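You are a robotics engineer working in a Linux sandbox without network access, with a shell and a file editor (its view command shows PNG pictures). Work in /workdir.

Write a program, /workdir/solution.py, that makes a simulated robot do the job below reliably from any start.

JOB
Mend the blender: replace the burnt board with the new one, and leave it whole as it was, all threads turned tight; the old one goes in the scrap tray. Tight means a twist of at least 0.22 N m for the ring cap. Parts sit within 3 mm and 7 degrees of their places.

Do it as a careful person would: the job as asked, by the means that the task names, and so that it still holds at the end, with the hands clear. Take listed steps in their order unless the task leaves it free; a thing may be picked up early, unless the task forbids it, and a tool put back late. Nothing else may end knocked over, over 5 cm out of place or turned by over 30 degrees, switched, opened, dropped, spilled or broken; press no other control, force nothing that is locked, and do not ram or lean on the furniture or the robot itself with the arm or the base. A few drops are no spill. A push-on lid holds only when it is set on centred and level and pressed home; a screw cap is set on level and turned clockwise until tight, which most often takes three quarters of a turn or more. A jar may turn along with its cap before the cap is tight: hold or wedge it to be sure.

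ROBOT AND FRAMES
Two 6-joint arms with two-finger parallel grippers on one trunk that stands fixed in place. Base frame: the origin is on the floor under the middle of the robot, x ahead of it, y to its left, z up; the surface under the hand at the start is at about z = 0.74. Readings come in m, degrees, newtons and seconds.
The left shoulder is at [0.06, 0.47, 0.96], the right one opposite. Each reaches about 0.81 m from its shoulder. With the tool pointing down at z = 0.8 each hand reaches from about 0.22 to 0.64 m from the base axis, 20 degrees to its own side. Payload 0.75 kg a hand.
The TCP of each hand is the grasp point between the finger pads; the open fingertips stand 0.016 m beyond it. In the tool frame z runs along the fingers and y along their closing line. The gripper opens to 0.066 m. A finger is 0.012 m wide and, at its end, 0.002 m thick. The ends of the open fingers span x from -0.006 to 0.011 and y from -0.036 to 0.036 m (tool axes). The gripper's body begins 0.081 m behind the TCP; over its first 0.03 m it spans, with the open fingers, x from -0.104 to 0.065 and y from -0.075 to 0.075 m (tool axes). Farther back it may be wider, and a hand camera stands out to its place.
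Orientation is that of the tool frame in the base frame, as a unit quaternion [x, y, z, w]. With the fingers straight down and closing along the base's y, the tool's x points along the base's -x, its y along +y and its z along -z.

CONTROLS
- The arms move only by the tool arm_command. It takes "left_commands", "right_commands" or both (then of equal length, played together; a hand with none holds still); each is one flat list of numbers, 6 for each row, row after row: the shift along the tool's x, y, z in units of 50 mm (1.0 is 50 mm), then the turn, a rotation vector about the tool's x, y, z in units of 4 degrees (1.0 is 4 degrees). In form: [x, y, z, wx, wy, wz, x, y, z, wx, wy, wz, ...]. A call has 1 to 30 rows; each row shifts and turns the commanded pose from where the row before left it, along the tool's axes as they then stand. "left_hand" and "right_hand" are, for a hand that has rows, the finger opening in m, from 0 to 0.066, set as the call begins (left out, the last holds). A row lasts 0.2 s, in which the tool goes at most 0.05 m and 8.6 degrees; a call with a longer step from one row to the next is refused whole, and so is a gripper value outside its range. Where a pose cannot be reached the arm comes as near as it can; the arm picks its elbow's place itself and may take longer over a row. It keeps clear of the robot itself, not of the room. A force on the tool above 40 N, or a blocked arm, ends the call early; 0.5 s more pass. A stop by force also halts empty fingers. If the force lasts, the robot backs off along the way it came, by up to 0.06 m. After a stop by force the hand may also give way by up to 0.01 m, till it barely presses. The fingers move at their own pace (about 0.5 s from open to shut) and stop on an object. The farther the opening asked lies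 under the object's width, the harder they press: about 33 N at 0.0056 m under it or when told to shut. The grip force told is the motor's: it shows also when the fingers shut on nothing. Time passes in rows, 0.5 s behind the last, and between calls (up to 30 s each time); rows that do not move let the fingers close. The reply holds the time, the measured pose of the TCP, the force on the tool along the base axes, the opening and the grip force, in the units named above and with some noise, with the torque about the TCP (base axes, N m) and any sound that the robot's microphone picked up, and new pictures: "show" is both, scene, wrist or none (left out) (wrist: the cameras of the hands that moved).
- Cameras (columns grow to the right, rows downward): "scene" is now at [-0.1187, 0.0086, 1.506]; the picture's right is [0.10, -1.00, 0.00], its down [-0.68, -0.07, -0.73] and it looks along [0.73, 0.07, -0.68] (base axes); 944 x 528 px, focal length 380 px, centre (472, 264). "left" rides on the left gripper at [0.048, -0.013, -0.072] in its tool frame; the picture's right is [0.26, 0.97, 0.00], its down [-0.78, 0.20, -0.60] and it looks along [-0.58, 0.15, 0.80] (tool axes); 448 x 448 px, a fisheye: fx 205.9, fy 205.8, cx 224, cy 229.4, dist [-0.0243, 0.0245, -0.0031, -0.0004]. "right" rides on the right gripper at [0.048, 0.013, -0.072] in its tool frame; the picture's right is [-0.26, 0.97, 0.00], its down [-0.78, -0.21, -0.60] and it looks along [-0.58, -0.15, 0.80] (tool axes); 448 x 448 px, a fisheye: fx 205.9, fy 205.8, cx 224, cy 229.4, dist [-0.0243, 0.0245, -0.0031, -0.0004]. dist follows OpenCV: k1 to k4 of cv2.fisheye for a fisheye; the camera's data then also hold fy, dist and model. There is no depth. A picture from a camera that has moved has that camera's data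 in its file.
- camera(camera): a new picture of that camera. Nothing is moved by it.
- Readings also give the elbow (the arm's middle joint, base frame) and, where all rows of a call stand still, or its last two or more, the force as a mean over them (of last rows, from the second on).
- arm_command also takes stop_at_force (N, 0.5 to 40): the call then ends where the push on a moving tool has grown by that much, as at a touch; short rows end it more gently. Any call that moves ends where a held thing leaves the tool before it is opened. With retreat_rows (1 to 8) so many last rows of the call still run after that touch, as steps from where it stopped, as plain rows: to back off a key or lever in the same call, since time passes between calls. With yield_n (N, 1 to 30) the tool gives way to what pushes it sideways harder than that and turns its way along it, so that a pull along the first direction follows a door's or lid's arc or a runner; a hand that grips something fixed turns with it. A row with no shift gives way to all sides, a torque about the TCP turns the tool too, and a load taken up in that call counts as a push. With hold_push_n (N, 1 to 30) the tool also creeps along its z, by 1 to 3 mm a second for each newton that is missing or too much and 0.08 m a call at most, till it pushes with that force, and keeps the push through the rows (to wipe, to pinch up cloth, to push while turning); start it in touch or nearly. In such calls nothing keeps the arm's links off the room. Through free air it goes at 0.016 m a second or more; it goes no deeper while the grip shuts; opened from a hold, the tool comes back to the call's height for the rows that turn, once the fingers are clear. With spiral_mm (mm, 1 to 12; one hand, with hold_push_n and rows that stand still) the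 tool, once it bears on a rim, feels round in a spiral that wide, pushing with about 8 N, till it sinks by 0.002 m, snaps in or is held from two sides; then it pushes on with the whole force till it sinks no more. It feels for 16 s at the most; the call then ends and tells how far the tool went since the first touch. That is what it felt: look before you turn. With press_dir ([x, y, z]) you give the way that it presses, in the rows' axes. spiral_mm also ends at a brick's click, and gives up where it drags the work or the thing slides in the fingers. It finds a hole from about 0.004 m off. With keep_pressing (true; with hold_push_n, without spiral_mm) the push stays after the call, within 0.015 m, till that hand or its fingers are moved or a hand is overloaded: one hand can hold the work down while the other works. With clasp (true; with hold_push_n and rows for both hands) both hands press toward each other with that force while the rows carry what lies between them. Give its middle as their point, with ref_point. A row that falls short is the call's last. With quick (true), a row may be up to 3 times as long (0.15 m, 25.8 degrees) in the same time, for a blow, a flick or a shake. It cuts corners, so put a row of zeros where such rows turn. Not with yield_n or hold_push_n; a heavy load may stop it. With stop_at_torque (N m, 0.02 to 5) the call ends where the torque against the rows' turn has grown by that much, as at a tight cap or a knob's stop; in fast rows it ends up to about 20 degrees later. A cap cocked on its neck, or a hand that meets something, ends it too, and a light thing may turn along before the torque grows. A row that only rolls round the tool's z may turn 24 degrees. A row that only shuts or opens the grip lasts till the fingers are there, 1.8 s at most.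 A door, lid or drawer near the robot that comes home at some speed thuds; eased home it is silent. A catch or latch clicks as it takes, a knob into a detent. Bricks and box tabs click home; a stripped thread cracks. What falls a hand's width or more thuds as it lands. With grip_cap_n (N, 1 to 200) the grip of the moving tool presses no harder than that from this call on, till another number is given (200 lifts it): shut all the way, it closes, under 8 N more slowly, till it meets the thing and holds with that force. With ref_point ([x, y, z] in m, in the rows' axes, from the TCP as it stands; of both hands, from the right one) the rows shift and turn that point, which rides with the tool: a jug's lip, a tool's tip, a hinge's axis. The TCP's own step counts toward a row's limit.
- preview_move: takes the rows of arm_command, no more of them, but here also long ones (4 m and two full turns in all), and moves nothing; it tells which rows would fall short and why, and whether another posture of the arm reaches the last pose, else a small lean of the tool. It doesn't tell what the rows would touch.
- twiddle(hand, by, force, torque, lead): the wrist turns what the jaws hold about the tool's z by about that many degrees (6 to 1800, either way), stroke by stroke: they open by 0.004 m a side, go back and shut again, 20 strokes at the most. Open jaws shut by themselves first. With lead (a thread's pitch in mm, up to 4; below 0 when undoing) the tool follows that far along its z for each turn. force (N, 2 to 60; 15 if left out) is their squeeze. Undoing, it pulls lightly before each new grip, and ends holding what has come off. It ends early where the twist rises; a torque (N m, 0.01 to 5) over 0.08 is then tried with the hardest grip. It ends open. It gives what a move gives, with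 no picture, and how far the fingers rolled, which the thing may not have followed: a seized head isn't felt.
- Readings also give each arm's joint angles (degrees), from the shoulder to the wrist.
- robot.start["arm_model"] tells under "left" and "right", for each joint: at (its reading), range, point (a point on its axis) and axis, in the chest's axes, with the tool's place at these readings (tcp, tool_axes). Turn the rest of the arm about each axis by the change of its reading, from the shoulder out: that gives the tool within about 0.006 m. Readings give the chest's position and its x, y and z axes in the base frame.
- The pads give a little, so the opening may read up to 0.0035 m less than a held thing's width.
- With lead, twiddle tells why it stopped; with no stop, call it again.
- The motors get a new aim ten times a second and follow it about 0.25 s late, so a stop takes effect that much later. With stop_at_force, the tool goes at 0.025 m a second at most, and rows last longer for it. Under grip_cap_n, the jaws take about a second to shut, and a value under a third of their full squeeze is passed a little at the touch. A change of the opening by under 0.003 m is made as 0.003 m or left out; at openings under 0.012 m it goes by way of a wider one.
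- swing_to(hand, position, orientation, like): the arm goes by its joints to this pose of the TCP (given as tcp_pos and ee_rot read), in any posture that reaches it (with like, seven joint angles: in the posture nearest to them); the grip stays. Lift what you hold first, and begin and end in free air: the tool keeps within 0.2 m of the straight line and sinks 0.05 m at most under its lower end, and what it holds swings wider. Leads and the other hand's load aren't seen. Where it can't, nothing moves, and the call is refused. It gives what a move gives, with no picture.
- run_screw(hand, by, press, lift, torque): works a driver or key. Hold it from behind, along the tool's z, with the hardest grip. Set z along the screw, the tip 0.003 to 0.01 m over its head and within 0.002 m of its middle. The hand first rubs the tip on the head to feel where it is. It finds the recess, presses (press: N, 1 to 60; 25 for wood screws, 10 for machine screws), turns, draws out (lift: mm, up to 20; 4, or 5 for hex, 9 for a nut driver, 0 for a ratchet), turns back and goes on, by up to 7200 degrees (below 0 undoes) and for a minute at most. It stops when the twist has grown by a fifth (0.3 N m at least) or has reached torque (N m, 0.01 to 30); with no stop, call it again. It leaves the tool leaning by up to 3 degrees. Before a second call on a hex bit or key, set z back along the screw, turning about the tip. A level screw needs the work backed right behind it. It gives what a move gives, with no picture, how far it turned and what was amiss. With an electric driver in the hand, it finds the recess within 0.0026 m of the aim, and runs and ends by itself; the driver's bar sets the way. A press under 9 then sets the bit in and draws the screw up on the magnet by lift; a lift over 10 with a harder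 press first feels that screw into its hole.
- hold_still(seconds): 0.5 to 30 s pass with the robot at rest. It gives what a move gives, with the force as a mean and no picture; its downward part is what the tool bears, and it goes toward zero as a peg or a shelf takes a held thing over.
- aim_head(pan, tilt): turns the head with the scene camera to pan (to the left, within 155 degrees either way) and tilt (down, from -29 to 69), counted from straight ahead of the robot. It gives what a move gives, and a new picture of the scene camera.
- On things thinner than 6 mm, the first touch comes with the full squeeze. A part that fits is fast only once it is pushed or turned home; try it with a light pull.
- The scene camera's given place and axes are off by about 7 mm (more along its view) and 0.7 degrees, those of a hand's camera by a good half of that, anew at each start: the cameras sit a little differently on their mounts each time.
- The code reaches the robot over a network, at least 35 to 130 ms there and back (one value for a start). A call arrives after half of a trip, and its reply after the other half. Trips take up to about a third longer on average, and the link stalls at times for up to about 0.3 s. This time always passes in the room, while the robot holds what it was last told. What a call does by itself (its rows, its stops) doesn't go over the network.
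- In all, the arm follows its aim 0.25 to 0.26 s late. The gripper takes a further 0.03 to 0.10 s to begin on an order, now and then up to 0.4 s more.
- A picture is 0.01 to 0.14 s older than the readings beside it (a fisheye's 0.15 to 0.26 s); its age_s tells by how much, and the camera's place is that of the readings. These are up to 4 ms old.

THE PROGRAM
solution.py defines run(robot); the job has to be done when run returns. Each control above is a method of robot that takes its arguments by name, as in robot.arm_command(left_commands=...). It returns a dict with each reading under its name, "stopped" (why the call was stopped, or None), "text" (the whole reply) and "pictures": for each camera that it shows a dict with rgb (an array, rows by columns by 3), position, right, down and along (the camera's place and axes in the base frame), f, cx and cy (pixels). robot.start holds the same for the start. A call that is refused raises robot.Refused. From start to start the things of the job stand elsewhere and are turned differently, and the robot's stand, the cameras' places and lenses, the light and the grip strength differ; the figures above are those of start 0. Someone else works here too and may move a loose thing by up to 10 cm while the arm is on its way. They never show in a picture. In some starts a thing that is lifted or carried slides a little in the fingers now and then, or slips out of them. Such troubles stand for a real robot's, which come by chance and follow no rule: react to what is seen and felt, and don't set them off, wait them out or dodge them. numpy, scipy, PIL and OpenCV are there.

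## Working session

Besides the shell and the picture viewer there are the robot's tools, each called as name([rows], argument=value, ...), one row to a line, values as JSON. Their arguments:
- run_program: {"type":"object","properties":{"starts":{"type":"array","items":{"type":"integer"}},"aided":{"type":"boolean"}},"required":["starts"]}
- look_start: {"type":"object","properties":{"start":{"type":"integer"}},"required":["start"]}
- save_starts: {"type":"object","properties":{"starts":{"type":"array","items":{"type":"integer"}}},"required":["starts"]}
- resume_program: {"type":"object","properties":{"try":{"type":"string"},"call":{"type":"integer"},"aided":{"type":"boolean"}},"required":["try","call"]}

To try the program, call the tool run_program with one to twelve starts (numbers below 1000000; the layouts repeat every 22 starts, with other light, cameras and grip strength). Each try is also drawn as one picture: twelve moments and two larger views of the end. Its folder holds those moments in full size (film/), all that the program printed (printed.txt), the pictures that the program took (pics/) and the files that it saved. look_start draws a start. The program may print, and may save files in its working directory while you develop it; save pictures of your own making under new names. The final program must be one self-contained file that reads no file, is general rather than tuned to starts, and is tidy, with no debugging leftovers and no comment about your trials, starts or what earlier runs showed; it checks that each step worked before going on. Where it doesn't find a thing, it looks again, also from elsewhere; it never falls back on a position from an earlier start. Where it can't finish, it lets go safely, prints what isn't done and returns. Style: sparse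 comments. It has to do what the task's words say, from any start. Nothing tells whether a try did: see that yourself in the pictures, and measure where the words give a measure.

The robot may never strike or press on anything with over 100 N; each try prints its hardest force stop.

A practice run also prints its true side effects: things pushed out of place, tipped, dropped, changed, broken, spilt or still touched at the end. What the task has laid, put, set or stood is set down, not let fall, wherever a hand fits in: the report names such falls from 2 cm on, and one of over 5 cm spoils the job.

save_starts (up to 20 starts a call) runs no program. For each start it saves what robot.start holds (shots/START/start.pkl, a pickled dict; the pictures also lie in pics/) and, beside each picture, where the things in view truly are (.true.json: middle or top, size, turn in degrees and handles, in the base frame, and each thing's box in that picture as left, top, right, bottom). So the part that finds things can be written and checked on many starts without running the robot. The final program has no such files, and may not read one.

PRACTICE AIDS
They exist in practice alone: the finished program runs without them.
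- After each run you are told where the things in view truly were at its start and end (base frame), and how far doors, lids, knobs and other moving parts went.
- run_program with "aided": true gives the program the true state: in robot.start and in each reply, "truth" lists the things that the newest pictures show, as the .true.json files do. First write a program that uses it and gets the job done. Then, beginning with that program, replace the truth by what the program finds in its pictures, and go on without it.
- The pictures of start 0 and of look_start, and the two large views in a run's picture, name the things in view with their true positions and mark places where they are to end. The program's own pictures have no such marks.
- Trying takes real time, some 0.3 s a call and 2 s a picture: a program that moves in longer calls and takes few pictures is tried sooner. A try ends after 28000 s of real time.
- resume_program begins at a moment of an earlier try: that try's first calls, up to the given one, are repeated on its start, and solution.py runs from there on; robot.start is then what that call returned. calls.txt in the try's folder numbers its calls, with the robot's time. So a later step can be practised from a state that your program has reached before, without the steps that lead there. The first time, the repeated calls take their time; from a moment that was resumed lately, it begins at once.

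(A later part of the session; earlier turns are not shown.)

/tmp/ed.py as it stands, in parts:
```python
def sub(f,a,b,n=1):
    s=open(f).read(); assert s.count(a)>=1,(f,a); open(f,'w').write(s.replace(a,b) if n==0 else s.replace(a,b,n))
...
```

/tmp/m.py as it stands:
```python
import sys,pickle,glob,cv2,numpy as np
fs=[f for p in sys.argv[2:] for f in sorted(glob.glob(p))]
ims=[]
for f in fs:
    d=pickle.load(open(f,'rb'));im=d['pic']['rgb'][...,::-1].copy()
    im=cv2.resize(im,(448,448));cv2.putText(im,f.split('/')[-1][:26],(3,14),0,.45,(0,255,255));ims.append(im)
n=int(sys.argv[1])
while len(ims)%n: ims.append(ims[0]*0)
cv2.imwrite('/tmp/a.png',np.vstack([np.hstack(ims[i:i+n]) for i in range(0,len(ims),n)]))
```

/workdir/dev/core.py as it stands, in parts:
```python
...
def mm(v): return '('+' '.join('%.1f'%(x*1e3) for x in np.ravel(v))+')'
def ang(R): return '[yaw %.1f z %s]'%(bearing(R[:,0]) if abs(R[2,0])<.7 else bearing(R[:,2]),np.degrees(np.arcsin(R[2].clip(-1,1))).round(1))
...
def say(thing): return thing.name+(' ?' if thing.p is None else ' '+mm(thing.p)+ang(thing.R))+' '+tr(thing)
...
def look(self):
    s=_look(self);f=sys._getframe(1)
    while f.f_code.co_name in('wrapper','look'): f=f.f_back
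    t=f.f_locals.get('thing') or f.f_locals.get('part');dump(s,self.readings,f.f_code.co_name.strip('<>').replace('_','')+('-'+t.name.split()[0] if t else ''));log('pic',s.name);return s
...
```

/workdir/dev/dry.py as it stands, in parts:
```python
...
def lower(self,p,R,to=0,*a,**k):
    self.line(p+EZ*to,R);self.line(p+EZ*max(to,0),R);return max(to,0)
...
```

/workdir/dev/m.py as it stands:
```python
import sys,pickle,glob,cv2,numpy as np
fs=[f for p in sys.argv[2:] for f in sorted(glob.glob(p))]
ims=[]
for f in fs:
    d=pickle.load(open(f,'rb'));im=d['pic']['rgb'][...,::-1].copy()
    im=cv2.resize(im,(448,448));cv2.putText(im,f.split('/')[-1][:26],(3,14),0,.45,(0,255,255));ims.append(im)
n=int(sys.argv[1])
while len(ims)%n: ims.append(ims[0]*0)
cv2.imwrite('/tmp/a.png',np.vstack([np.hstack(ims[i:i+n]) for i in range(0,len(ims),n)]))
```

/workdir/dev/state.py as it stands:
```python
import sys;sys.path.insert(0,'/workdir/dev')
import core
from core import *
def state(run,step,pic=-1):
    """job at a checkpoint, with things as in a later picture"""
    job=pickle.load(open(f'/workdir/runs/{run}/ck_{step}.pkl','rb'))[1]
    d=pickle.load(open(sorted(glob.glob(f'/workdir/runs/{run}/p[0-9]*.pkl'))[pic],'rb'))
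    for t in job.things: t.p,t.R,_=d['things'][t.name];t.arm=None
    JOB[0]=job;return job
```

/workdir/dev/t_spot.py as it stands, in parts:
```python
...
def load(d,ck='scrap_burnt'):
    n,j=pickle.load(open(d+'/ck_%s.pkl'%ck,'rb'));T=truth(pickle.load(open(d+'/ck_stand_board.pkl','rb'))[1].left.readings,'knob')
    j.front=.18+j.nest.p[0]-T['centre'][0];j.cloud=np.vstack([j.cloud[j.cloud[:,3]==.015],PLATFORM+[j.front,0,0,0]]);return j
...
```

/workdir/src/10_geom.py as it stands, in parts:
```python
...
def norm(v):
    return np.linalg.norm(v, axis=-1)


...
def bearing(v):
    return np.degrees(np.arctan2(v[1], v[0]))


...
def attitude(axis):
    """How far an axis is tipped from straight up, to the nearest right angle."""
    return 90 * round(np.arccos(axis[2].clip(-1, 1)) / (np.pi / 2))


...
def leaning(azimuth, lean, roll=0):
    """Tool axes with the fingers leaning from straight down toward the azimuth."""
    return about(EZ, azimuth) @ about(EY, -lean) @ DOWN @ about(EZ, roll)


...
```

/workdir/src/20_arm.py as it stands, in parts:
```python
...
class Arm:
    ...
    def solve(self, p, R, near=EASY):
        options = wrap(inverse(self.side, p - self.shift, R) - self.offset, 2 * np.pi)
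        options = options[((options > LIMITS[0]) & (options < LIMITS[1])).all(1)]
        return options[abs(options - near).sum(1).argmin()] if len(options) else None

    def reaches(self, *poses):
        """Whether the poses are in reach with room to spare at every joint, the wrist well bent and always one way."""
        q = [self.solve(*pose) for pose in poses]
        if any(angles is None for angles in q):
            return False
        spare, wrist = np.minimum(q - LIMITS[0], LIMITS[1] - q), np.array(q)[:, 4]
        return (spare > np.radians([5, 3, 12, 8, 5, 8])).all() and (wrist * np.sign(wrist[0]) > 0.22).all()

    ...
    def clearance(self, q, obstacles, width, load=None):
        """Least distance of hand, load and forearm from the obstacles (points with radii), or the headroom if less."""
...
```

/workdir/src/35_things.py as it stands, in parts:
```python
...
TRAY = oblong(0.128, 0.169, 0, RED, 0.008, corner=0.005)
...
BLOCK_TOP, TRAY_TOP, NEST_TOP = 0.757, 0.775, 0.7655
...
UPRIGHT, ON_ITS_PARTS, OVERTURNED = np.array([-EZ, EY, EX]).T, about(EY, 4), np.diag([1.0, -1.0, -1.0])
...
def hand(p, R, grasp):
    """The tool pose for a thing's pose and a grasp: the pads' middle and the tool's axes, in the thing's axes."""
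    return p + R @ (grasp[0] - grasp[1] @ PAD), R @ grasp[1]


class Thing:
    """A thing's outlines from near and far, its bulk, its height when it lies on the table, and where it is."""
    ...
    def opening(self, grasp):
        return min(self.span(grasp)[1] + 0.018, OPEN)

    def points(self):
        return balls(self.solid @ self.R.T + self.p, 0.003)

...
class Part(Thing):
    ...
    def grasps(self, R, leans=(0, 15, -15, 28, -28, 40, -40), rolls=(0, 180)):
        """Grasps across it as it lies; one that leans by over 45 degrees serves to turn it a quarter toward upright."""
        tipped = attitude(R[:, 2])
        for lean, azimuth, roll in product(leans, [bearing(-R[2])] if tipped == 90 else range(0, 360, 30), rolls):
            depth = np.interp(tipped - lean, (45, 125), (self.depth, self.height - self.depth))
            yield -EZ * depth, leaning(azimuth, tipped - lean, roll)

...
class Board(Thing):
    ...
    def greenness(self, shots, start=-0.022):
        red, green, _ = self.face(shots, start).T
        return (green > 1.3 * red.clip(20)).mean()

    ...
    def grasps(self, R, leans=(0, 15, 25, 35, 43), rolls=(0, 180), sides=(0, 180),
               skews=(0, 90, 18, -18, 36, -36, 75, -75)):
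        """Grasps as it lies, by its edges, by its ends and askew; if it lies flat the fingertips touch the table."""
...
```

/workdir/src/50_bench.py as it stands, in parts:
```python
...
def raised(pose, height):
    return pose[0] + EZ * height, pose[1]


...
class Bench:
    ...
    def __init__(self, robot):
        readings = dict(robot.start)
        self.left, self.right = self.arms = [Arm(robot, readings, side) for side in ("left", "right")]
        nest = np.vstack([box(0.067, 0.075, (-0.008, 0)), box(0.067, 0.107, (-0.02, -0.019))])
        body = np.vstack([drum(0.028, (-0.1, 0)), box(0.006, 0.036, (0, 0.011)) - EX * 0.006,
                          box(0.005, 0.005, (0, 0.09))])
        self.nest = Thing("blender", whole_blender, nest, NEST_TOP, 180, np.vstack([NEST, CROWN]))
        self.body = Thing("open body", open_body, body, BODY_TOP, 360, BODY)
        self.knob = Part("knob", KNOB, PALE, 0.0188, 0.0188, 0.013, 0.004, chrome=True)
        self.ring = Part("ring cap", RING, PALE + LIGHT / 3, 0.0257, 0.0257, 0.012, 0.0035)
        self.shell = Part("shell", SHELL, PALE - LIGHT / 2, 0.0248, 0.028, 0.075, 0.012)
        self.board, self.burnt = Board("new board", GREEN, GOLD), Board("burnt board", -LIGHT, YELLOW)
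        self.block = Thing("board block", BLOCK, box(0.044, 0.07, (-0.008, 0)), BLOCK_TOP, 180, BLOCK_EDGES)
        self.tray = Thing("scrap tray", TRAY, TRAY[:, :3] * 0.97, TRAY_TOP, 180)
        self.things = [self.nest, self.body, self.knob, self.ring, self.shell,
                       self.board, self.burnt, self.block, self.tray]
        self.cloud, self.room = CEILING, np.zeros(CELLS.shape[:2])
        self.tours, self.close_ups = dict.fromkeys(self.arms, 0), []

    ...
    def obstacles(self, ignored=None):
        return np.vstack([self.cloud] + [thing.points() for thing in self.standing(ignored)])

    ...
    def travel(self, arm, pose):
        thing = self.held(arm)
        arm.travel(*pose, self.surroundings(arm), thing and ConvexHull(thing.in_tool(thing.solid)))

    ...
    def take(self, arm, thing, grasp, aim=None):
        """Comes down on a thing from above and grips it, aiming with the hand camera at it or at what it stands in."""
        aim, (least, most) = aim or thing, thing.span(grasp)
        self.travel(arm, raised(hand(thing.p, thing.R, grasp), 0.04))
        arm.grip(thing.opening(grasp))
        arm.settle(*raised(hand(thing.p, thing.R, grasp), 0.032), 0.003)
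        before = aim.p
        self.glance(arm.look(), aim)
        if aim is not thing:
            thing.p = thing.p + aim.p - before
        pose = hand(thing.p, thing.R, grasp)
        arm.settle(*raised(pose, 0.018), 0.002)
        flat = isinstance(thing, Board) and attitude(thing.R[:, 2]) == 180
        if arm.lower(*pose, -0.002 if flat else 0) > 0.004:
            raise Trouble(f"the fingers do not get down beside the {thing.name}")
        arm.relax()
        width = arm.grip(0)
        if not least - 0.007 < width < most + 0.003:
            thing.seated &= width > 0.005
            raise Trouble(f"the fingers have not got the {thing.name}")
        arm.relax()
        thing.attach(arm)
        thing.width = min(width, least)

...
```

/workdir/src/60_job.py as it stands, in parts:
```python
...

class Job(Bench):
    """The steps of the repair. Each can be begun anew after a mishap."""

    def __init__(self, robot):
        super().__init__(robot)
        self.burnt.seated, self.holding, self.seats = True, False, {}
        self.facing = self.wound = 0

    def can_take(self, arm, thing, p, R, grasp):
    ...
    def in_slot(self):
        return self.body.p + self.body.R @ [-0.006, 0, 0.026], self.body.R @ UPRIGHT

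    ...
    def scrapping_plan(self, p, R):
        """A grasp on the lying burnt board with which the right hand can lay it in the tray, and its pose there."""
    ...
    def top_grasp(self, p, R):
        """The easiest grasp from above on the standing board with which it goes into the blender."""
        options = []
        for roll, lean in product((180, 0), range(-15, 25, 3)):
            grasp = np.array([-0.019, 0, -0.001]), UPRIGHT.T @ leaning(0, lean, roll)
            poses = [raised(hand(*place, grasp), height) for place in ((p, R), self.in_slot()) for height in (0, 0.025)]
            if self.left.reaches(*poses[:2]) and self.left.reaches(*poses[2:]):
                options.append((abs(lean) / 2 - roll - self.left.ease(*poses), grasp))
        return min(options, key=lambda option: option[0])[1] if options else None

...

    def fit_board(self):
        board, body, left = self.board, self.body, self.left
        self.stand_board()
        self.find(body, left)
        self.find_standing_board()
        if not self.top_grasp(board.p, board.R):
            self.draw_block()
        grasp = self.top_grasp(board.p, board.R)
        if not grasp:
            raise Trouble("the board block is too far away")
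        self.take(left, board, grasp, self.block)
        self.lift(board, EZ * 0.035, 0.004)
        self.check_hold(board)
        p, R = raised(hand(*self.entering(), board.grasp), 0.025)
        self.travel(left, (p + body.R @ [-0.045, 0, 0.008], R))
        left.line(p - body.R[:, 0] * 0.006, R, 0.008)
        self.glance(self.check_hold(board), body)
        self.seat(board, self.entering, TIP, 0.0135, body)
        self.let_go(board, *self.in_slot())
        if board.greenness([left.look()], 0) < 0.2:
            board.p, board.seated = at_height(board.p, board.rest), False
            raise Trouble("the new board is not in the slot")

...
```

```bash
cd /workdir && cp -r src dev/src_old14 && cat dev/ed.py && python - <<'EOF'
import sys;sys.path.insert(0,'dev')
from ed import *
sub(B,"thing.seated &= width > 0.005","thing.seated &= width > 0.012")
sub(B,'''self.tray = Thing("scrap tray", TRAY, TRAY[:, :3] * 0.97, TRAY_TOP, 180)''','''self.tray = Thing("scrap tray", TRAY, np.vstack([TRAY[:, :3] * size for size in (0.97, 1.02)]), TRAY_TOP, 180)''')
sub(J,'''class Job(Bench):''','''def from_above(lean, roll):
    """A grasp on the edges of a standing board; with a roll of 180 the hand camera faces its bare back."""
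    return np.array([-0.019, 0, -0.001]), UPRIGHT.T @ leaning(0, lean, roll)


class Job(Bench):''')
sub(J,'''            grasp = np.array([-0.019, 0, -0.001]), UPRIGHT.T @ leaning(0, lean, roll)
''','''            grasp = from_above(lean, roll)
''')
sub(J,'''    def fit_board(self):''','''    def board_stands(self):
        """Whether the green back of the new board is seen in the slot, at once or on a look from its side."""
        board, left = self.board, self.left
        if board.greenness([left.look()], 0) > 0.2:
            return True
        views = (raised(hand(*self.in_slot(), from_above(lean, 180)), 0.04) for lean in range(0, 45, 5))
        self.travel(left, next(filter(left.reaches, views)))
        return board.greenness([left.look()], 0) > 0.2

    def fit_board(self):''')
sub(J,'''        if board.greenness([left.look()], 0) < 0.2:
''','''        if not self.board_stands():
''')
EOF
cat > /tmp/t.py <<'EOF'
import sys;sys.path.insert(0,'/workdir/dev')
from state import *
import core
for pic in (68,73):
    j=state('085_start262','scrap_burnt',pic)
    j.tray.solid=np.vstack([TRAY[:, :3] * size for size in (0.97, 1.02)])
    b=j.burnt;print(say(b) if 0 else mm(b.p),ang(b.R), mm(j.tray.p))
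    print('plan',j.scrapping_plan(b.p,b.R) is not None)
    for arm in j.arms:
        gs=list(j.grasps(arm,b,b.p,b.R));print(arm.side,len(gs))
        for g in gs[:6]:
            p,R=hand(b.p,b.R,g);print('  ',mm(g[0]),'close',round(bearing(R[:,1])),'z',R[:,2].round(2),'clear %.4f'%arm.clearance(arm.solve(p,R),j.obstacles(b),b.opening(g)))
# second look reachable in all layouts?
for f in sorted(glob.glob('/workdir/runs/08[1345]*/ck_fit_shell.pkl')):
    j=pickle.load(open(f,'rb'))[1]
    ok=[lean for lean in range(0,45,5) if j.left.reaches(raised(hand(*j.in_slot(), from_above(lean,180)),0.04))]
    print(f.split('/')[-2],j.body.p.round(2),ok[:1],end=' | ')
EOF
python /tmp/t.py
```

```text
def sub(f,a,b,n=1):
    s=open(f).read(); assert s.count(a)>=1,(f,a); open(f,'w').write(s.replace(a,b) if n==0 else s.replace(a,b,n))
def swap(f,a,b,new):
    s=open(f).read();i=s.index(a);j=s.index(b,i+1) if b else len(s);open(f,'w').write(s[:i]+new+s[j:])
G='src/10_geom.py';A='src/20_arm.py';S='src/30_sight.py';T='src/35_things.py';C='src/40_calib.py';B='src/50_bench.py';J='src/60_job.py'
(464.7 -173.3 742.8) [yaw 7.1 z [  0.   0. -90.]] (419.1 -281.8 779.2)
plan False
left 0
right 2
   (0.0 0.0 -3.5) close -8 z [ 0.  0. -1.] clear 0.0001
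   (0.0 0.0 -3.5) close -8 z [ 0.  0. -1.] clear 0.0001
(470.7 -181.5 742.8) [yaw -8.0 z [ -0.   0. -90.]] (419.0 -281.8 779.5)
plan False
left 0
right 4
   (-14.0 0.0 -4.8) close -80 z [ 0.25  0.05 -0.97] clear 0.0032
   (-14.0 0.0 -5.3) close 100 z [ 0.42  0.07 -0.91] clear 0.0032
   (-14.0 0.0 -5.4) close -80 z [ 0.42  0.07 -0.91] clear 0.0044
   (-14.0 0.0 -5.8) close -80 z [ 0.56  0.1  -0.82] clear 0.0012
081_start176 [0.42 0.07 0.87] [0] | 081_start177 [0.47 0.12 0.87] [0] | 081_start178 [0.47 0.17 0.87] [0] | 081_start179 [0.52 0.18 0.87] [0] | 081_start180 [0.52 0.17 0.87] [0] | 081_start181 [0.48 0.12 0.87] [0] | 081_start183 [0.42 0.12 0.87] [0] | 081_start184 [0.53 0.16 0.87] [0] | 081_start186 [0.48 0.17 0.87] [0] | 081_start188 [0.42 0.21 0.87] [0] | 081_start192 [0.42 0.16 0.87] [0] | 081_start193 [0.39 0.13 0.87] [0] | 083_start217 [0.47 0.07 0.87] [5] | 083_start220 [0.42 0.07 0.87] [0] | 083_start221 [0.47 0.12 0.87] [0] | 083_start223 [0.52 0.18 0.87] [0] | 083_start227 [0.42 0.12 0.87] [0] | 083_start229 [0.47 0.07 0.87] [0] | 083_start232 [0.42 0.21 0.87] [0] | 083_start237 [0.39 0.13 0.87] [0] | 083_start240 [0.37 0.02 0.87] [0] | 083_start241 [0.47 0.07 0.87] [5] | 084_start243 [0.47 0.12 0.87] [0] | 084_start244 [0.47 0.17 0.87] [0] | 084_start245 [0.52 0.18 0.87] [0] | 084_start247 [0.48 0.12 0.87] [0] | 084_start248 [0.42 0.12 0.87] [0] | 084_start254 [0.42 0.21 0.87] [0] | 084_start255 [0.42 0.12 0.87] [0] | 084_start258 [0.42 0.16 0.87] [0] | 084_start259 [0.39 0.13 0.87] [0] | 085_start242 [0.42 0.07 0.87] [0] | 085_start264 [0.42 0.07 0.87] [0] | 085_start278 [0.46 0.12 0.87] [0] | 085_start286 [0.42 0.07 0.87] [0] | 085_start300 [0.46 0.12 0.87] [0] | 
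```

```bash
cd /workdir && cat > /tmp/t.py <<'EOF'
import sys;sys.path.insert(0,'/workdir/dev')
from state import *
j=state('085_start262','scrap_burnt',68)
j.tray.solid=np.vstack([TRAY[:, :3] * size for size in (0.97, 1.02)])
b=j.burnt;arm=j.right
for g in b.grasps(b.R,skews=[90]):
    p,R=hand(b.p,b.R,g);q=arm.solve(p,R)
    if q is None: print('noq');continue
    print('close',round(bearing(R[:,1])),'z',R[:,2].round(2),arm.reaches((p,R),raised((p,R),.045)),np.degrees(q).round(),'tray %.4f'%arm.clearance(q,j.tray.points(),b.opening(g)),'cloud %.4f'%arm.clearance(q,j.cloud,b.opening(g)),'all %.4f'%arm.clearance(q,j.obstacles(b),b.opening(g)))
c=j.cloud;print(c[(c[:,0]>.25)&(norm(c[:,:2]-b.p[:2])<.2)].round(3)[::6])
EOF
python /tmp/t.py
```

```text
close -173 z [ 0.  0. -1.] True [ 39.  45.  80.  -4.  54. -60.] tray -0.0014 cloud -0.0116 all -0.0116
close 7 z [ 0.  0. -1.] True [ 38.  45.  81.  -4.  53. 119.] tray -0.0076 cloud 0.0006 all -0.0076
close 7 z [ 0.  0. -1.] True [ 38.  45.  81.  -4.  53. 119.] tray -0.0076 cloud 0.0006 all -0.0076
close -173 z [ 0.  0. -1.] True [ 39.  45.  80.  -4.  54. -60.] tray -0.0014 cloud -0.0116 all -0.0116
close -173 z [-0.03  0.26 -0.97] True [ 33.  42.  89.  15.  44. -79.] tray -0.0093 cloud -0.0031 all -0.0093
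close 7 z [-0.03  0.26 -0.97] True [ 32.  42.  90.  16.  44. 100.] tray -0.0127 cloud -0.0067 all -0.0127
close 7 z [ 0.03 -0.26 -0.97] True [ 43.  51.  71. -17.  68. 130.] tray 0.0010 cloud -0.0164 all -0.0164
close -173 z [ 0.03 -0.26 -0.97] True [ 44.  52.  69. -17.  69. -49.] tray 0.0064 cloud -0.0247 all -0.0247
close -173 z [-0.05  0.42 -0.91] True [ 29.  41.  93.  32.  42. -96.] tray -0.0126 cloud -0.0110 all -0.0126
close 7 z [-0.05  0.42 -0.91] True [28. 41. 93. 32. 41. 83.] tray -0.0133 cloud -0.0144 all -0.0144
close 7 z [ 0.05 -0.42 -0.91] True [ 46.  56.  62. -23.  79. 134.] tray 0.0064 cloud -0.0230 all -0.0230
close -173 z [ 0.05 -0.42 -0.91] True [ 47.  57.  60. -23.  79. -46.] tray 0.0112 cloud -0.0293 all -0.0293
close -173 z [-0.07  0.57 -0.82] True [  25.   42.   96.   48.   43. -113.] tray -0.0134 cloud -0.0186 all -0.0186
close 7 z [-0.07  0.57 -0.82] True [25. 43. 96. 49. 43. 66.] tray -0.0158 cloud -0.0185 all -0.0185
close 7 z [ 0.07 -0.57 -0.82] True [ 49.  63.  51. -29.  90. 135.] tray 0.0109 cloud -0.0298 all -0.0298
close -173 z [ 0.07 -0.57 -0.82] True [ 49.  65.  49. -29.  91. -45.] tray 0.0124 cloud -0.0297 all -0.0297
close -173 z [-0.08  0.68 -0.73] True [  22.   44.   97.   60.   47. -125.] tray -0.0161 cloud -0.0202 all -0.0202
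close 7 z [-0.08  0.68 -0.73] True [22. 45. 97. 60. 47. 54.] tray -0.0307 cloud -0.0232 all -0.0307
noq
noq
[[ 0.514 -0.111  0.773  0.015]
 [ 0.639 -0.268  0.977  0.015]
 [ 0.592 -0.21   0.903  0.015]
 [ 0.592 -0.21   0.903  0.015]
 [ 0.597 -0.207  0.923  0.015]
 [ 0.63  -0.251  0.966  0.015]
 [ 0.606 -0.31   0.918  0.015]
 [ 0.584 -0.317  0.876  0.015]
 [ 0.557 -0.232  0.839  0.015]
 [ 0.568 -0.247  0.853  0.015]
 [ 0.561 -0.232  0.845  0.015]
 [ 0.574 -0.205  0.866  0.015]
 [ 0.529 -0.105  0.808  0.015]
 [ 0.559 -0.074  0.862  0.015]
 [ 0.591 -0.21   0.903  0.015]
 [ 0.574 -0.339  0.863  0.015]
 [ 0.587 -0.317  0.883  0.015]
 [ 0.575 -0.24   0.873  0.015]
 [ 0.593 -0.212  0.906  0.015]
 [ 0.588 -0.317  0.881  0.015]
 [ 0.557 -0.232  0.838  0.015]
 [ 0.573 -0.205  0.868  0.015]
 [ 0.549 -0.246  0.83   0.015]
 [ 0.562 -0.255  0.848  0.015]
 [ 0.606 -0.31   0.917  0.015]
 [ 0.552 -0.234  0.831  0.015]
 [ 0.563 -0.244  0.849  0.015]
 [ 0.575 -0.339  0.861  0.015]
 [ 0.574 -0.339  0.864  0.015]
 [ 0.602 -0.307  0.913  0.015]
 [ 0.606 -0.31   0.917  0.015]
 [ 0.624 -0.175  0.962  0.015]
 [ 0.618 -0.07   0.963  0.015]
 [ 0.606 -0.209  0.925  0.015]
 [ 0.595 -0.113  0.918  0.015]
 [ 0.594 -0.211  0.906  0.015]
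 [ 0.563 -0.255  0.845  0.015]
 [ 0.593 -0.212  0.907  0.015]
 [ 0.601 -0.306  0.898  0.015]
 [ 0.575 -0.339  0.862  0.015]
 [ 0.632 -0.262  0.972  0.015]
 [ 0.632 -0.273  0.963  0.015]
 [ 0.608 -0.217  0.934  0.015]
 [ 0.599 -0.205  0.922  0.015]
 [ 0.591 -0.224  0.904  0.015]
 [ 0.587 -0.224  0.894  0.015]
 [ 0.563 -0.174  0.859  0.015]
 [ 0.556 -0.232  0.84   0.015]
 [ 0.551 -0.245  0.829  0.015]
 [ 0.602 -0.307  0.912  0.015]
 [ 0.575 -0.339  0.862  0.015]
 [ 0.642 -0.191  0.993  0.015]
 [ 0.641 -0.187  0.99   0.015]
 [ 0.606 -0.217  0.927  0.015]
 [ 0.624 -0.17   0.963  0.015]
 [ 0.586 -0.21   0.895  0.015]
 [ 0.563 -0.173  0.857  0.015]
 [ 0.572 -0.125  0.878  0.015]
 [ 0.564 -0.074  0.868  0.015]
 [ 0.522 -0.109  0.792  0.015]
 [ 0.567 -0.246  0.855  0.015]
 [ 0.637 -0.145  0.987  0.015]
 [ 0.627 -0.148  0.971  0.015]
 [ 0.587 -0.211  0.894  0.015]
 [ 0.616 -0.123  0.952  0.015]
 [ 0.589 -0.125  0.907  0.015]
 [ 0.552 -0.076  0.849  0.015]
 [ 0.57  -0.257  0.851  0.015]
 [ 0.592 -0.224  0.903  0.015]
 [ 0.571 -0.323  0.863  0.015]
 [ 0.552 -0.239  0.834  0.015]
 [ 0.576 -0.268  0.877  0.015]
 [ 0.565 -0.173  0.866  0.015]
 [ 0.586 -0.211  0.896  0.015]
 [ 0.599 -0.205  0.922  0.015]
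 [ 0.623 -0.176  0.963  0.015]
 [ 0.576 -0.25   0.872  0.015]
 [ 0.593 -0.224  0.901  0.015]
 [ 0.557 -0.231  0.836  0.015]
 [ 0.581 -0.33   0.873  0.015]
 [ 0.573 -0.324  0.859  0.015]
 [ 0.563 -0.244  0.85   0.015]
 [ 0.607 -0.308  0.921  0.015]
 [ 0.575 -0.251  0.875  0.015]
 [ 0.591 -0.21   0.904  0.015]
 [ 0.561 -0.152  0.857  0.015]
 [ 0.573 -0.199  0.874  0.015]
 [ 0.571 -0.117  0.877  0.015]
 [ 0.616 -0.123  0.952  0.015]
 [ 0.637 -0.098  0.993  0.015]
 [ 0.622 -0.06   0.97   0.015]
 [ 0.573 -0.213  0.867  0.015]]
```

```bash
cd /workdir && grep -n "lower\|line ->" runs/085_start262/log.txt | awk -F: '$1>0' | tail -42 | cut -c1-150; grep -n "calibrate" runs/085_start262/log.txt; python dev/m.py 4 'runs/085_start262/p06[6-8]*' 'runs/085_start262/p07[1-3]*' 'runs/085_start262/p078*'  'runs/085_start262/p09[34]*'
```

```text
1120:    line -> r (456.9 -179.9 772.1) err (0.1 1.0 0.6) F [1.7, 1.2, 4.1] Tz -0.09
1121:    line -> r (456.9 -179.9 769.1) err (-0.0 0.9 0.0) F [-0.9, -0.8, 3.9] Tz -0.04
1122:    line -> r (456.9 -179.9 766.1) err (0.6 -0.2 0.3) F [0.9, 2.1, 3.5] Tz -0.08
1123:    line -> r (456.8 -179.9 763.1) err (0.9 0.3 1.4) F [-2.0, -1.8, 6.6] Tz -0.12
1124:    line -> r (456.8 -179.9 760.1) err (1.9 0.7 4.1) F [-2.2, -2.2, 9.0] Tz -0.18
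1125:  lower -> (4.5)
1147:line -> l (330.5 542.5 1080.0) err (-0.3 0.2 0.4) F [1.5, 0.2, 4.4] Tz -0.02
1149:line -> r (457.5 -179.3 799.3) err (-0.4 -0.3 -0.3) F [-6.8, -5.8, 1.8] Tz 0.12
1205:  line -> r (457.3 -179.3 791.4) err (0.3 1.3 1.5) F [2.6, 1.7, 3.3] Tz -0.08
1210:  line -> r (456.5 -179.6 777.7) err (0.6 0.5 1.2) F [1.5, 1.9, 3.1] Tz -0.08
1211:  lower (456.5 -179.6 759.7)
1212:    line -> r (456.5 -179.6 775.8) err (0.7 0.8 0.3) F [0.7, 1.7, 4.3] Tz -0.08
1213:    line -> r (456.5 -179.6 772.8) err (-0.4 -0.1 -1.8) F [-2.4, -3.5, 2.8] Tz 0.09
1214:    line -> r (456.5 -179.6 768.0) err (-0.4 -0.0 -0.0) F [-0.5, -0.5, 3.6] Tz -0.10
1215:    line -> r (456.5 -179.6 765.0) err (-0.4 -0.0 0.3) F [-0.3, -1.6, 2.7] Tz -0.08
1216:    line -> r (456.4 -179.6 762.0) err (-0.0 -0.1 2.2) F [-1.7, -0.5, 6.7] Tz -0.12
1217:    line -> r (456.4 -179.6 759.0) err (0.7 0.3 4.9) F [-4.4, -4.1, 13.0] Tz -0.22
1218:  lower -> (4.2)
1240:line -> l (330.5 542.5 1080.0) err (0.4 0.1 0.3) F [6.3, 2.9, 3.4] Tz 0.02
1242:line -> r (457.3 -179.3 799.4) err (-0.2 0.1 -0.3) F [-1.7, -0.9, -5.3] Tz 0.07
1298:  line -> r (457.4 -179.4 791.5) err (-0.1 0.9 2.7) F [1.9, 1.6, 3.4] Tz -0.07
1303:  line -> r (456.5 -179.7 777.8) err (0.5 0.0 0.5) F [1.5, 1.6, 3.6] Tz -0.04
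1304:  lower (456.5 -179.7 759.8)
1305:    line -> r (456.5 -179.7 775.2) err (-0.3 -0.0 -0.0) F [0.9, 1.4, 3.8] Tz -0.07
1306:    line -> r (456.5 -179.7 772.2) err (-0.6 -0.2 0.3) F [-0.1, -0.6, 3.4] Tz -0.09
1307:    line -> r (456.5 -179.7 769.2) err (-0.3 0.7 0.0) F [0.0, -0.1, 3.8] Tz -0.11
1308:    line -> r (456.5 -179.7 766.2) err (-0.2 0.7 0.5) F [1.3, 0.6, 3.6] Tz -0.06
1309:    line -> r (456.5 -179.7 763.2) err (0.8 0.1 1.1) F [-0.7, 0.6, 5.6] Tz -0.12
1310:    line -> r (456.5 -179.7 760.2) err (0.7 0.5 3.8) F [-3.1, -2.1, 12.0] Tz -0.13
1311:  lower -> (4.2)
1333:line -> l (330.5 542.5 1080.0) err (0.0 -0.3 -0.1) F [-5.7, -1.9, -2.9] Tz -0.04
1335:line -> r (457.4 -179.4 799.5) err (0.8 0.2 0.9) F [-2.1, -1.1, -6.5] Tz 0.16
1391:  line -> r (453.4 -180.2 789.3) err (0.2 0.4 1.2) F [1.8, 0.6, 3.5] Tz -0.04
1396:  line -> r (453.5 -179.8 775.9) err (0.8 -0.5 0.7) F [-6.7, -5.1, 3.1] Tz 0.05
1397:  lower (453.5 -179.8 757.9)
1398:    line -> r (453.5 -179.8 773.5) err (1.4 0.5 1.7) F [-1.9, -3.5, 3.1] Tz -0.02
1399:    line -> r (453.6 -179.7 770.5) err (2.3 1.9 1.9) F [1.1, 0.4, 4.3] Tz -0.04
1400:    line -> r (453.6 -179.7 767.5) err (0.1 0.2 0.4) F [-2.8, -2.7, 2.1] Tz -0.05
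1401:    line -> r (453.6 -179.7 764.5) err (-0.1 0.0 -0.7) F [-4.8, -3.3, 2.8] Tz 0.00
1402:    line -> r (453.6 -179.7 760.8) err (0.4 0.0 1.5) F [-4.6, -3.1, 6.7] Tz -0.06
1403:    line -> r (453.6 -179.7 757.8) err (0.9 0.3 4.3) F [-5.2, -2.7, 13.0] Tz -0.12
1404:  lower -> (4.2)
39:calibrate [ 0.   0.2  0.2  0.3 -1.4 -1.1] (0.0 0.0 4.3) (46.0 -12.9 -69.0) 560
96:calibrate [ 0.  -0.1  0.   4.   0.4  1.7] (0.0 0.0 -0.8) (56.1 11.6 -78.9) 1325
```

View /tmp/a.png

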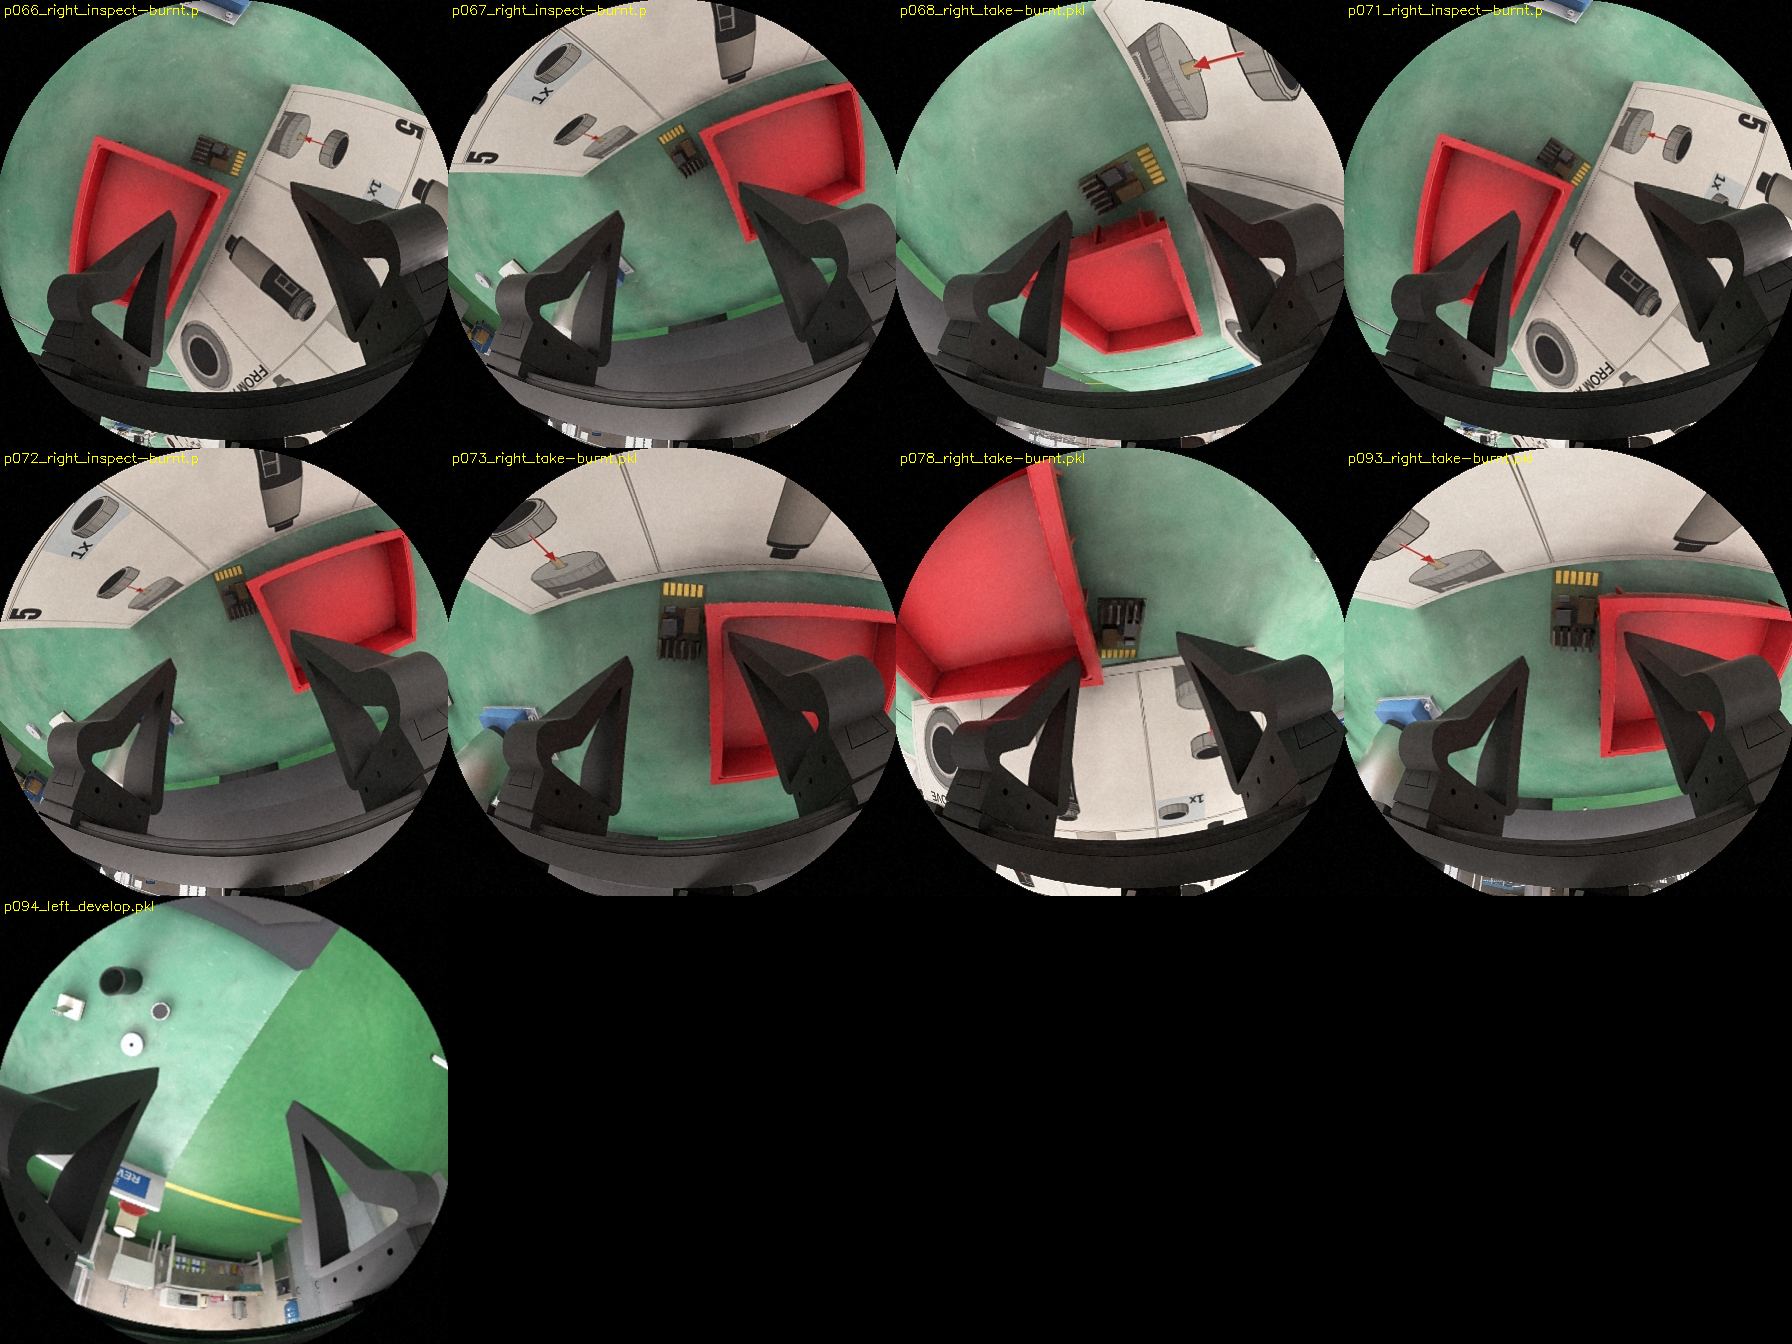

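```bash
cd /workdir && python - <<'EOF'
import sys;sys.path.insert(0,'dev')
from ed import *
sub(B,'''np.vstack([TRAY[:, :3] * size for size in (0.97, 1.02)])''','''TRAY[:, :3] * 0.97''')
sub(B,'''        flat = isinstance(thing, Board) and attitude(thing.R[:, 2]) == 180
        if arm.lower(*pose, -0.002 if flat else 0) > 0.004:
''','''        flat = isinstance(thing, Board) and attitude(thing.R[:, 2]) == 180
        goal, highest = (-0.002, 0.007) if flat else (0, 0.004)
        if arm.lower(*pose, goal) > highest:
''')
EOF
diff -r src dev/src_old14; cat solution.py; cat dev/stub.py; grep -c . runs/085_start262/calls.txt; grep -n "CHECKPOINT" runs/085_start2{62,67,89}/log.txt | cut -c1-120
```

```text
diff -r src/50_bench.py dev/src_old14/50_bench.py
225,226c225
<         goal, highest = (-0.002, 0.007) if flat else (0, 0.004)
<         if arm.lower(*pose, goal) > highest:
---
>         if arm.lower(*pose, -0.002 if flat else 0) > 0.004:
231c230
<             thing.seated &= width > 0.012
---
>             thing.seated &= width > 0.005
diff -r src/60_job.py dev/src_old14/60_job.py
25,29d24
< def from_above(lean, roll):
<     """A grasp on the edges of a standing board; with a roll of 180 the hand camera faces its bare back."""
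<     return np.array([-0.019, 0, -0.001]), UPRIGHT.T @ leaning(0, lean, roll)
< 
< 
96c91
<             grasp = from_above(lean, roll)
---
>             grasp = np.array([-0.019, 0, -0.001]), UPRIGHT.T @ leaning(0, lean, roll)
397,405d391
<     def board_stands(self):
<         """Whether the green back of the new board is seen in the slot, at once or on a look from its side."""
<         board, left = self.board, self.left
<         if board.greenness([left.look()], 0) > 0.2:
<             return True
<         views = (raised(hand(*self.in_slot(), from_above(lean, 180)), 0.04) for lean in range(0, 45, 5))
<         self.travel(left, next(filter(left.reaches, views)))
<         return board.greenness([left.look()], 0) > 0.2
< 
425c411
<         if not self.board_stands():
---
>         if board.greenness([left.look()], 0) < 0.2:
import sys; sys.path.insert(0,'/workdir/dev')
from core import *
def run(robot): develop(robot,until='fit_shell',prepare=slips(only=dict(stand_board=.4,remove_burnt=.7,scrap_burnt=.2,fit_board=.7),span=(5,22)))
import sys; sys.path.insert(0,'/workdir/dev')
from core import *
def run(robot): develop(robot)
763
runs/085_start262/log.txt:1:== CHECKPOINT survey call 0 t 0.0 real 0 cpu 0
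runs/085_start262/log.txt:123:== CHECKPOINT stand_board call 111 t 242.3 real 119 cpu 19
runs/085_start262/log.txt:365:== CHECKPOINT remove_knob call 208 t 439.6 real 178 cpu 24
runs/085_start262/log.txt:443:== CHECKPOINT remove_ring call 268 t 560.0 real 232 cpu 26
runs/085_start262/log.txt:564:== CHECKPOINT remove_shell call 401 t 837.2 real 334 cpu 27
runs/085_start262/log.txt:620:== CHECKPOINT remove_burnt call 439 t 906.9 real 357 cpu 28
runs/085_start262/log.txt:685:== CHECKPOINT scrap_burnt call 472 t 958.9 real 372 cpu 28
runs/085_start267/log.txt:1:== CHECKPOINT survey call 0 t 0.0 real 0 cpu 0
runs/085_start267/log.txt:123:== CHECKPOINT stand_board call 111 t 242.2 real 119 cpu 19
runs/085_start267/log.txt:439:== CHECKPOINT remove_knob call 236 t 489.8 real 195 cpu 24
runs/085_start267/log.txt:518:== CHECKPOINT remove_ring call 297 t 611.9 real 261 cpu 25
runs/085_start267/log.txt:638:== CHECKPOINT remove_shell call 429 t 883.8 real 360 cpu 26
runs/085_start267/log.txt:694:== CHECKPOINT remove_burnt call 467 t 953.7 real 382 cpu 27
runs/085_start289/log.txt:1:== CHECKPOINT survey call 0 t 0.0 real 0 cpu 1
runs/085_start289/log.txt:123:== CHECKPOINT stand_board call 111 t 239.5 real 124 cpu 19
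runs/085_start289/log.txt:502:== CHECKPOINT remove_knob call 259 t 526.0 real 215 cpu 27
runs/085_start289/log.txt:585:== CHECKPOINT remove_ring call 324 t 652.3 real 280 cpu 28
runs/085_start289/log.txt:703:== CHECKPOINT remove_shell call 454 t 921.5 real 378 cpu 29
runs/085_start289/log.txt:759:== CHECKPOINT remove_burnt call 492 t 990.4 real 399 cpu 29
runs/085_start289/log.txt:852:== CHECKPOINT scrap_burnt call 537 t 1070.8 real 424 cpu 31
runs/085_start289/log.txt:1252:== CHECKPOINT fit_board call 694 t 1375.0 real 509 cpu 39
```

run_program(starts=[262,265,267,289], aided=true)

```text
start 262: the program ran to its end; ended at 3819 s after 1757 calls; force stops 0; side effects: rw burnt was dropped, not set down; picture: runs/086_start262/film.png
truly, at the start (base frame, m): new board middle [0.279, 0.111, 0.744], turned 96.0 degrees; handle shell middle [0.37, 0.02, 0.903], turned -90.0 degrees; ring cap middle [0.37, 0.02, 0.947], turned -90.0 degrees; top knob middle [0.37, 0.02, 0.96], turned -90.0 degrees; scrap tray top [0.41, -0.28, 0.744], turned -90.0 degrees; blender body middle [0.37, 0.02, 0.854], turned -90.0 degrees; scrap tray middle [0.41, -0.28, 0.757], turned -90.0 degrees; leaflet middle [0.593, -0.269, 0.873], turned -88.0 degrees; board block middle [0.43, 0.22, 0.748], turned -90.0 degrees
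truly, at the end (base frame, m): new board middle [0.433, 0.221, 0.771], turned 89.0 degrees; handle shell middle [0.337, 0.341, 0.777], turned -58.0 degrees; ring cap middle [0.456, 0.401, 0.746], turned 139.0 degrees; top knob middle [0.367, 0.431, 0.746], turned -41.0 degrees; burnt board middle [0.374, -0.045, 0.766], turned 174.0 degrees; scrap tray top [0.41, -0.28, 0.744], turned -90.0 degrees; leaflet middle [0.593, -0.269, 0.873], turned -88.0 degrees; blender body middle [0.37, 0.02, 0.854], turned -87.0 degrees; scrap tray middle [0.41, -0.28, 0.757], turned -90.0 degrees; board block middle [0.429, 0.221, 0.748], turned -91.0 degrees
  [drop] stand_board (303.6 275.5 796.7) rel (-69.2 258.1 31.2) w 0.000
stand_board: left arm: dropped
  [drop] remove_burnt (309.6 4.0 940.3) rel (-63.2 -13.4 174.8) w 0.000
remove_burnt: left arm: dropped
scrap_burnt: the burnt board is not to be found
scrap_burnt: the burnt board is not to be found
scrap_burnt: the burnt board is not to be found
scrap_burnt: the burnt board is not to be found
scrap_burnt: the burnt board is not to be found
scrap_burnt: the burnt board is not to be found
scrap_burnt: the burnt board is not to be found
FAILED in scrap_burnt Trouble('given up')

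start 265: the program ran to its end; ended at 1474 s after 721 calls; force stops 0; side effects: none; picture: runs/086_start265/film.png
truly, at the start (base frame, m): new board middle [0.456, -0.015, 0.744], turned -156.0 degrees; handle shell middle [0.47, 0.12, 0.903], turned -90.0 degrees; ring cap middle [0.47, 0.12, 0.947], turned -90.0 degrees; top knob middle [0.47, 0.12, 0.96], turned -90.0 degrees; scrap tray top [0.51, -0.18, 0.744], turned -90.0 degrees; blender body middle [0.47, 0.12, 0.854], turned -90.0 degrees; scrap tray middle [0.51, -0.18, 0.757], turned -90.0 degrees; board block middle [0.53, 0.32, 0.748], turned -90.0 degrees
truly, at the end (base frame, m): new board middle [0.459, 0.119, 0.899], turned -87.0 degrees; handle shell middle [0.465, 0.611, 0.777], turned -22.0 degrees; ring cap middle [0.405, 0.49, 0.746], turned 123.0 degrees; top knob middle [0.494, 0.52, 0.746], turned -46.0 degrees; burnt board middle [0.512, -0.179, 0.749], turned 138.0 degrees; scrap tray top [0.51, -0.18, 0.744], turned -90.0 degrees; blender body middle [0.47, 0.12, 0.854], turned -87.0 degrees; board block middle [0.529, 0.319, 0.748], turned -91.0 degrees; leaflet middle [0.77, -0.001, 0.873], turned -76.0 degrees; scrap tray middle [0.51, -0.18, 0.757], turned -90.0 degrees
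  [drop] remove_burnt (442.0 116.8 942.3) rel (-25.3 -2.7 176.8) w 0.000
remove_burnt: left arm: dropped
remove_burnt: the fingers have not got the burnt board
  [drop] fit_board (534.4 318.8 835.1) rel (67.1 199.3 69.6) w 0.000
fit_board: left arm: dropped
DONE 1474.4 721 86

start 267: the program ran to its end; ended at 1869 s after 934 calls; force stops 0; side effects: none; picture: runs/086_start267/film.png
truly, at the start (base frame, m): new board middle [0.637, 0.375, 0.744], turned 8.0 degrees; handle shell middle [0.52, 0.17, 0.903], turned -90.0 degrees; ring cap middle [0.52, 0.17, 0.947], turned -90.0 degrees; top knob middle [0.52, 0.17, 0.96], turned -90.0 degrees; scrap tray top [0.56, -0.13, 0.744], turned -90.0 degrees; blender body middle [0.52, 0.17, 0.854], turned -90.0 degrees; scrap tray middle [0.56, -0.13, 0.757], turned -90.0 degrees
truly, at the end (base frame, m): new board middle [0.509, 0.169, 0.899], turned -87.0 degrees; handle shell middle [0.493, 0.484, 0.777], turned -52.0 degrees; ring cap middle [0.614, 0.545, 0.746], turned 130.0 degrees; top knob middle [0.524, 0.574, 0.746], turned -45.0 degrees; burnt board middle [0.562, -0.128, 0.749], turned -84.0 degrees; scrap tray top [0.56, -0.131, 0.744], turned -90.0 degrees; blender body middle [0.52, 0.17, 0.854], turned -87.0 degrees; board block middle [0.578, 0.37, 0.748], turned -91.0 degrees; scrap tray middle [0.56, -0.131, 0.757], turned -90.0 degrees; leaflet middle [0.773, -0.115, 0.873], turned -99.0 degrees
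  [drop] remove_burnt (495.4 172.4 935.5) rel (-26.7 -3.5 170.0) w 0.000
remove_burnt: left arm: dropped
remove_burnt: the fingers have not got the burnt board
scrap_burnt: the fingers have not got the burnt board
scrap_burnt: the fingers have not got the burnt board
  [drop] fit_board (560.6 306.4 915.5) rel (38.5 130.5 150.0) w 0.000
fit_board: left arm: dropped
DONE 1868.9 934 114

start 289: the program ran to its end; ended at 1761 s after 903 calls; force stops 0; side effects: none; picture: runs/086_start289/film.png
truly, at the start (base frame, m): new board middle [0.637, 0.375, 0.744], turned 8.0 degrees; handle shell middle [0.52, 0.17, 0.903], turned -90.0 degrees; ring cap middle [0.52, 0.17, 0.947], turned -90.0 degrees; top knob middle [0.52, 0.17, 0.96], turned -90.0 degrees; scrap tray top [0.56, -0.13, 0.744], turned -90.0 degrees; blender body middle [0.52, 0.17, 0.854], turned -90.0 degrees
truly, at the end (base frame, m): new board middle [0.509, 0.169, 0.899], turned -88.0 degrees; handle shell middle [0.496, 0.486, 0.777], turned -57.0 degrees; ring cap middle [0.612, 0.542, 0.746], turned 128.0 degrees; top knob middle [0.525, 0.575, 0.746], turned -44.0 degrees; burnt board middle [0.559, -0.1, 0.749], turned -115.0 degrees; scrap tray top [0.56, -0.13, 0.744], turned -90.0 degrees; blender body middle [0.52, 0.17, 0.854], turned -88.0 degrees; board block middle [0.578, 0.371, 0.748], turned -90.0 degrees; scrap tray middle [0.56, -0.13, 0.757], turned -90.0 degrees; leaflet middle [0.773, -0.115, 0.873], turned -99.0 degrees
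  [drop] stand_board (578.9 427.5 817.5) rel (58.2 251.8 52.0) w 0.000
stand_board: left arm: dropped
  [drop] remove_burnt (500.5 173.9 934.0) rel (-20.2 -1.8 168.5) w 0.006
remove_burnt: left arm: dropped
remove_burnt: the fingers have not got the burnt board
scrap_burnt: right arm: stopped in row 10 (right hand): the held thing left the tool; the commanded pose is now the measured one
  [drop] fit_board (577.4 356.2 868.0) rel (56.7 180.5 102.5) w 0.000
fit_board: left arm: dropped
fit_board: the fingers have not got the new board
DONE 1760.8 903 110
```

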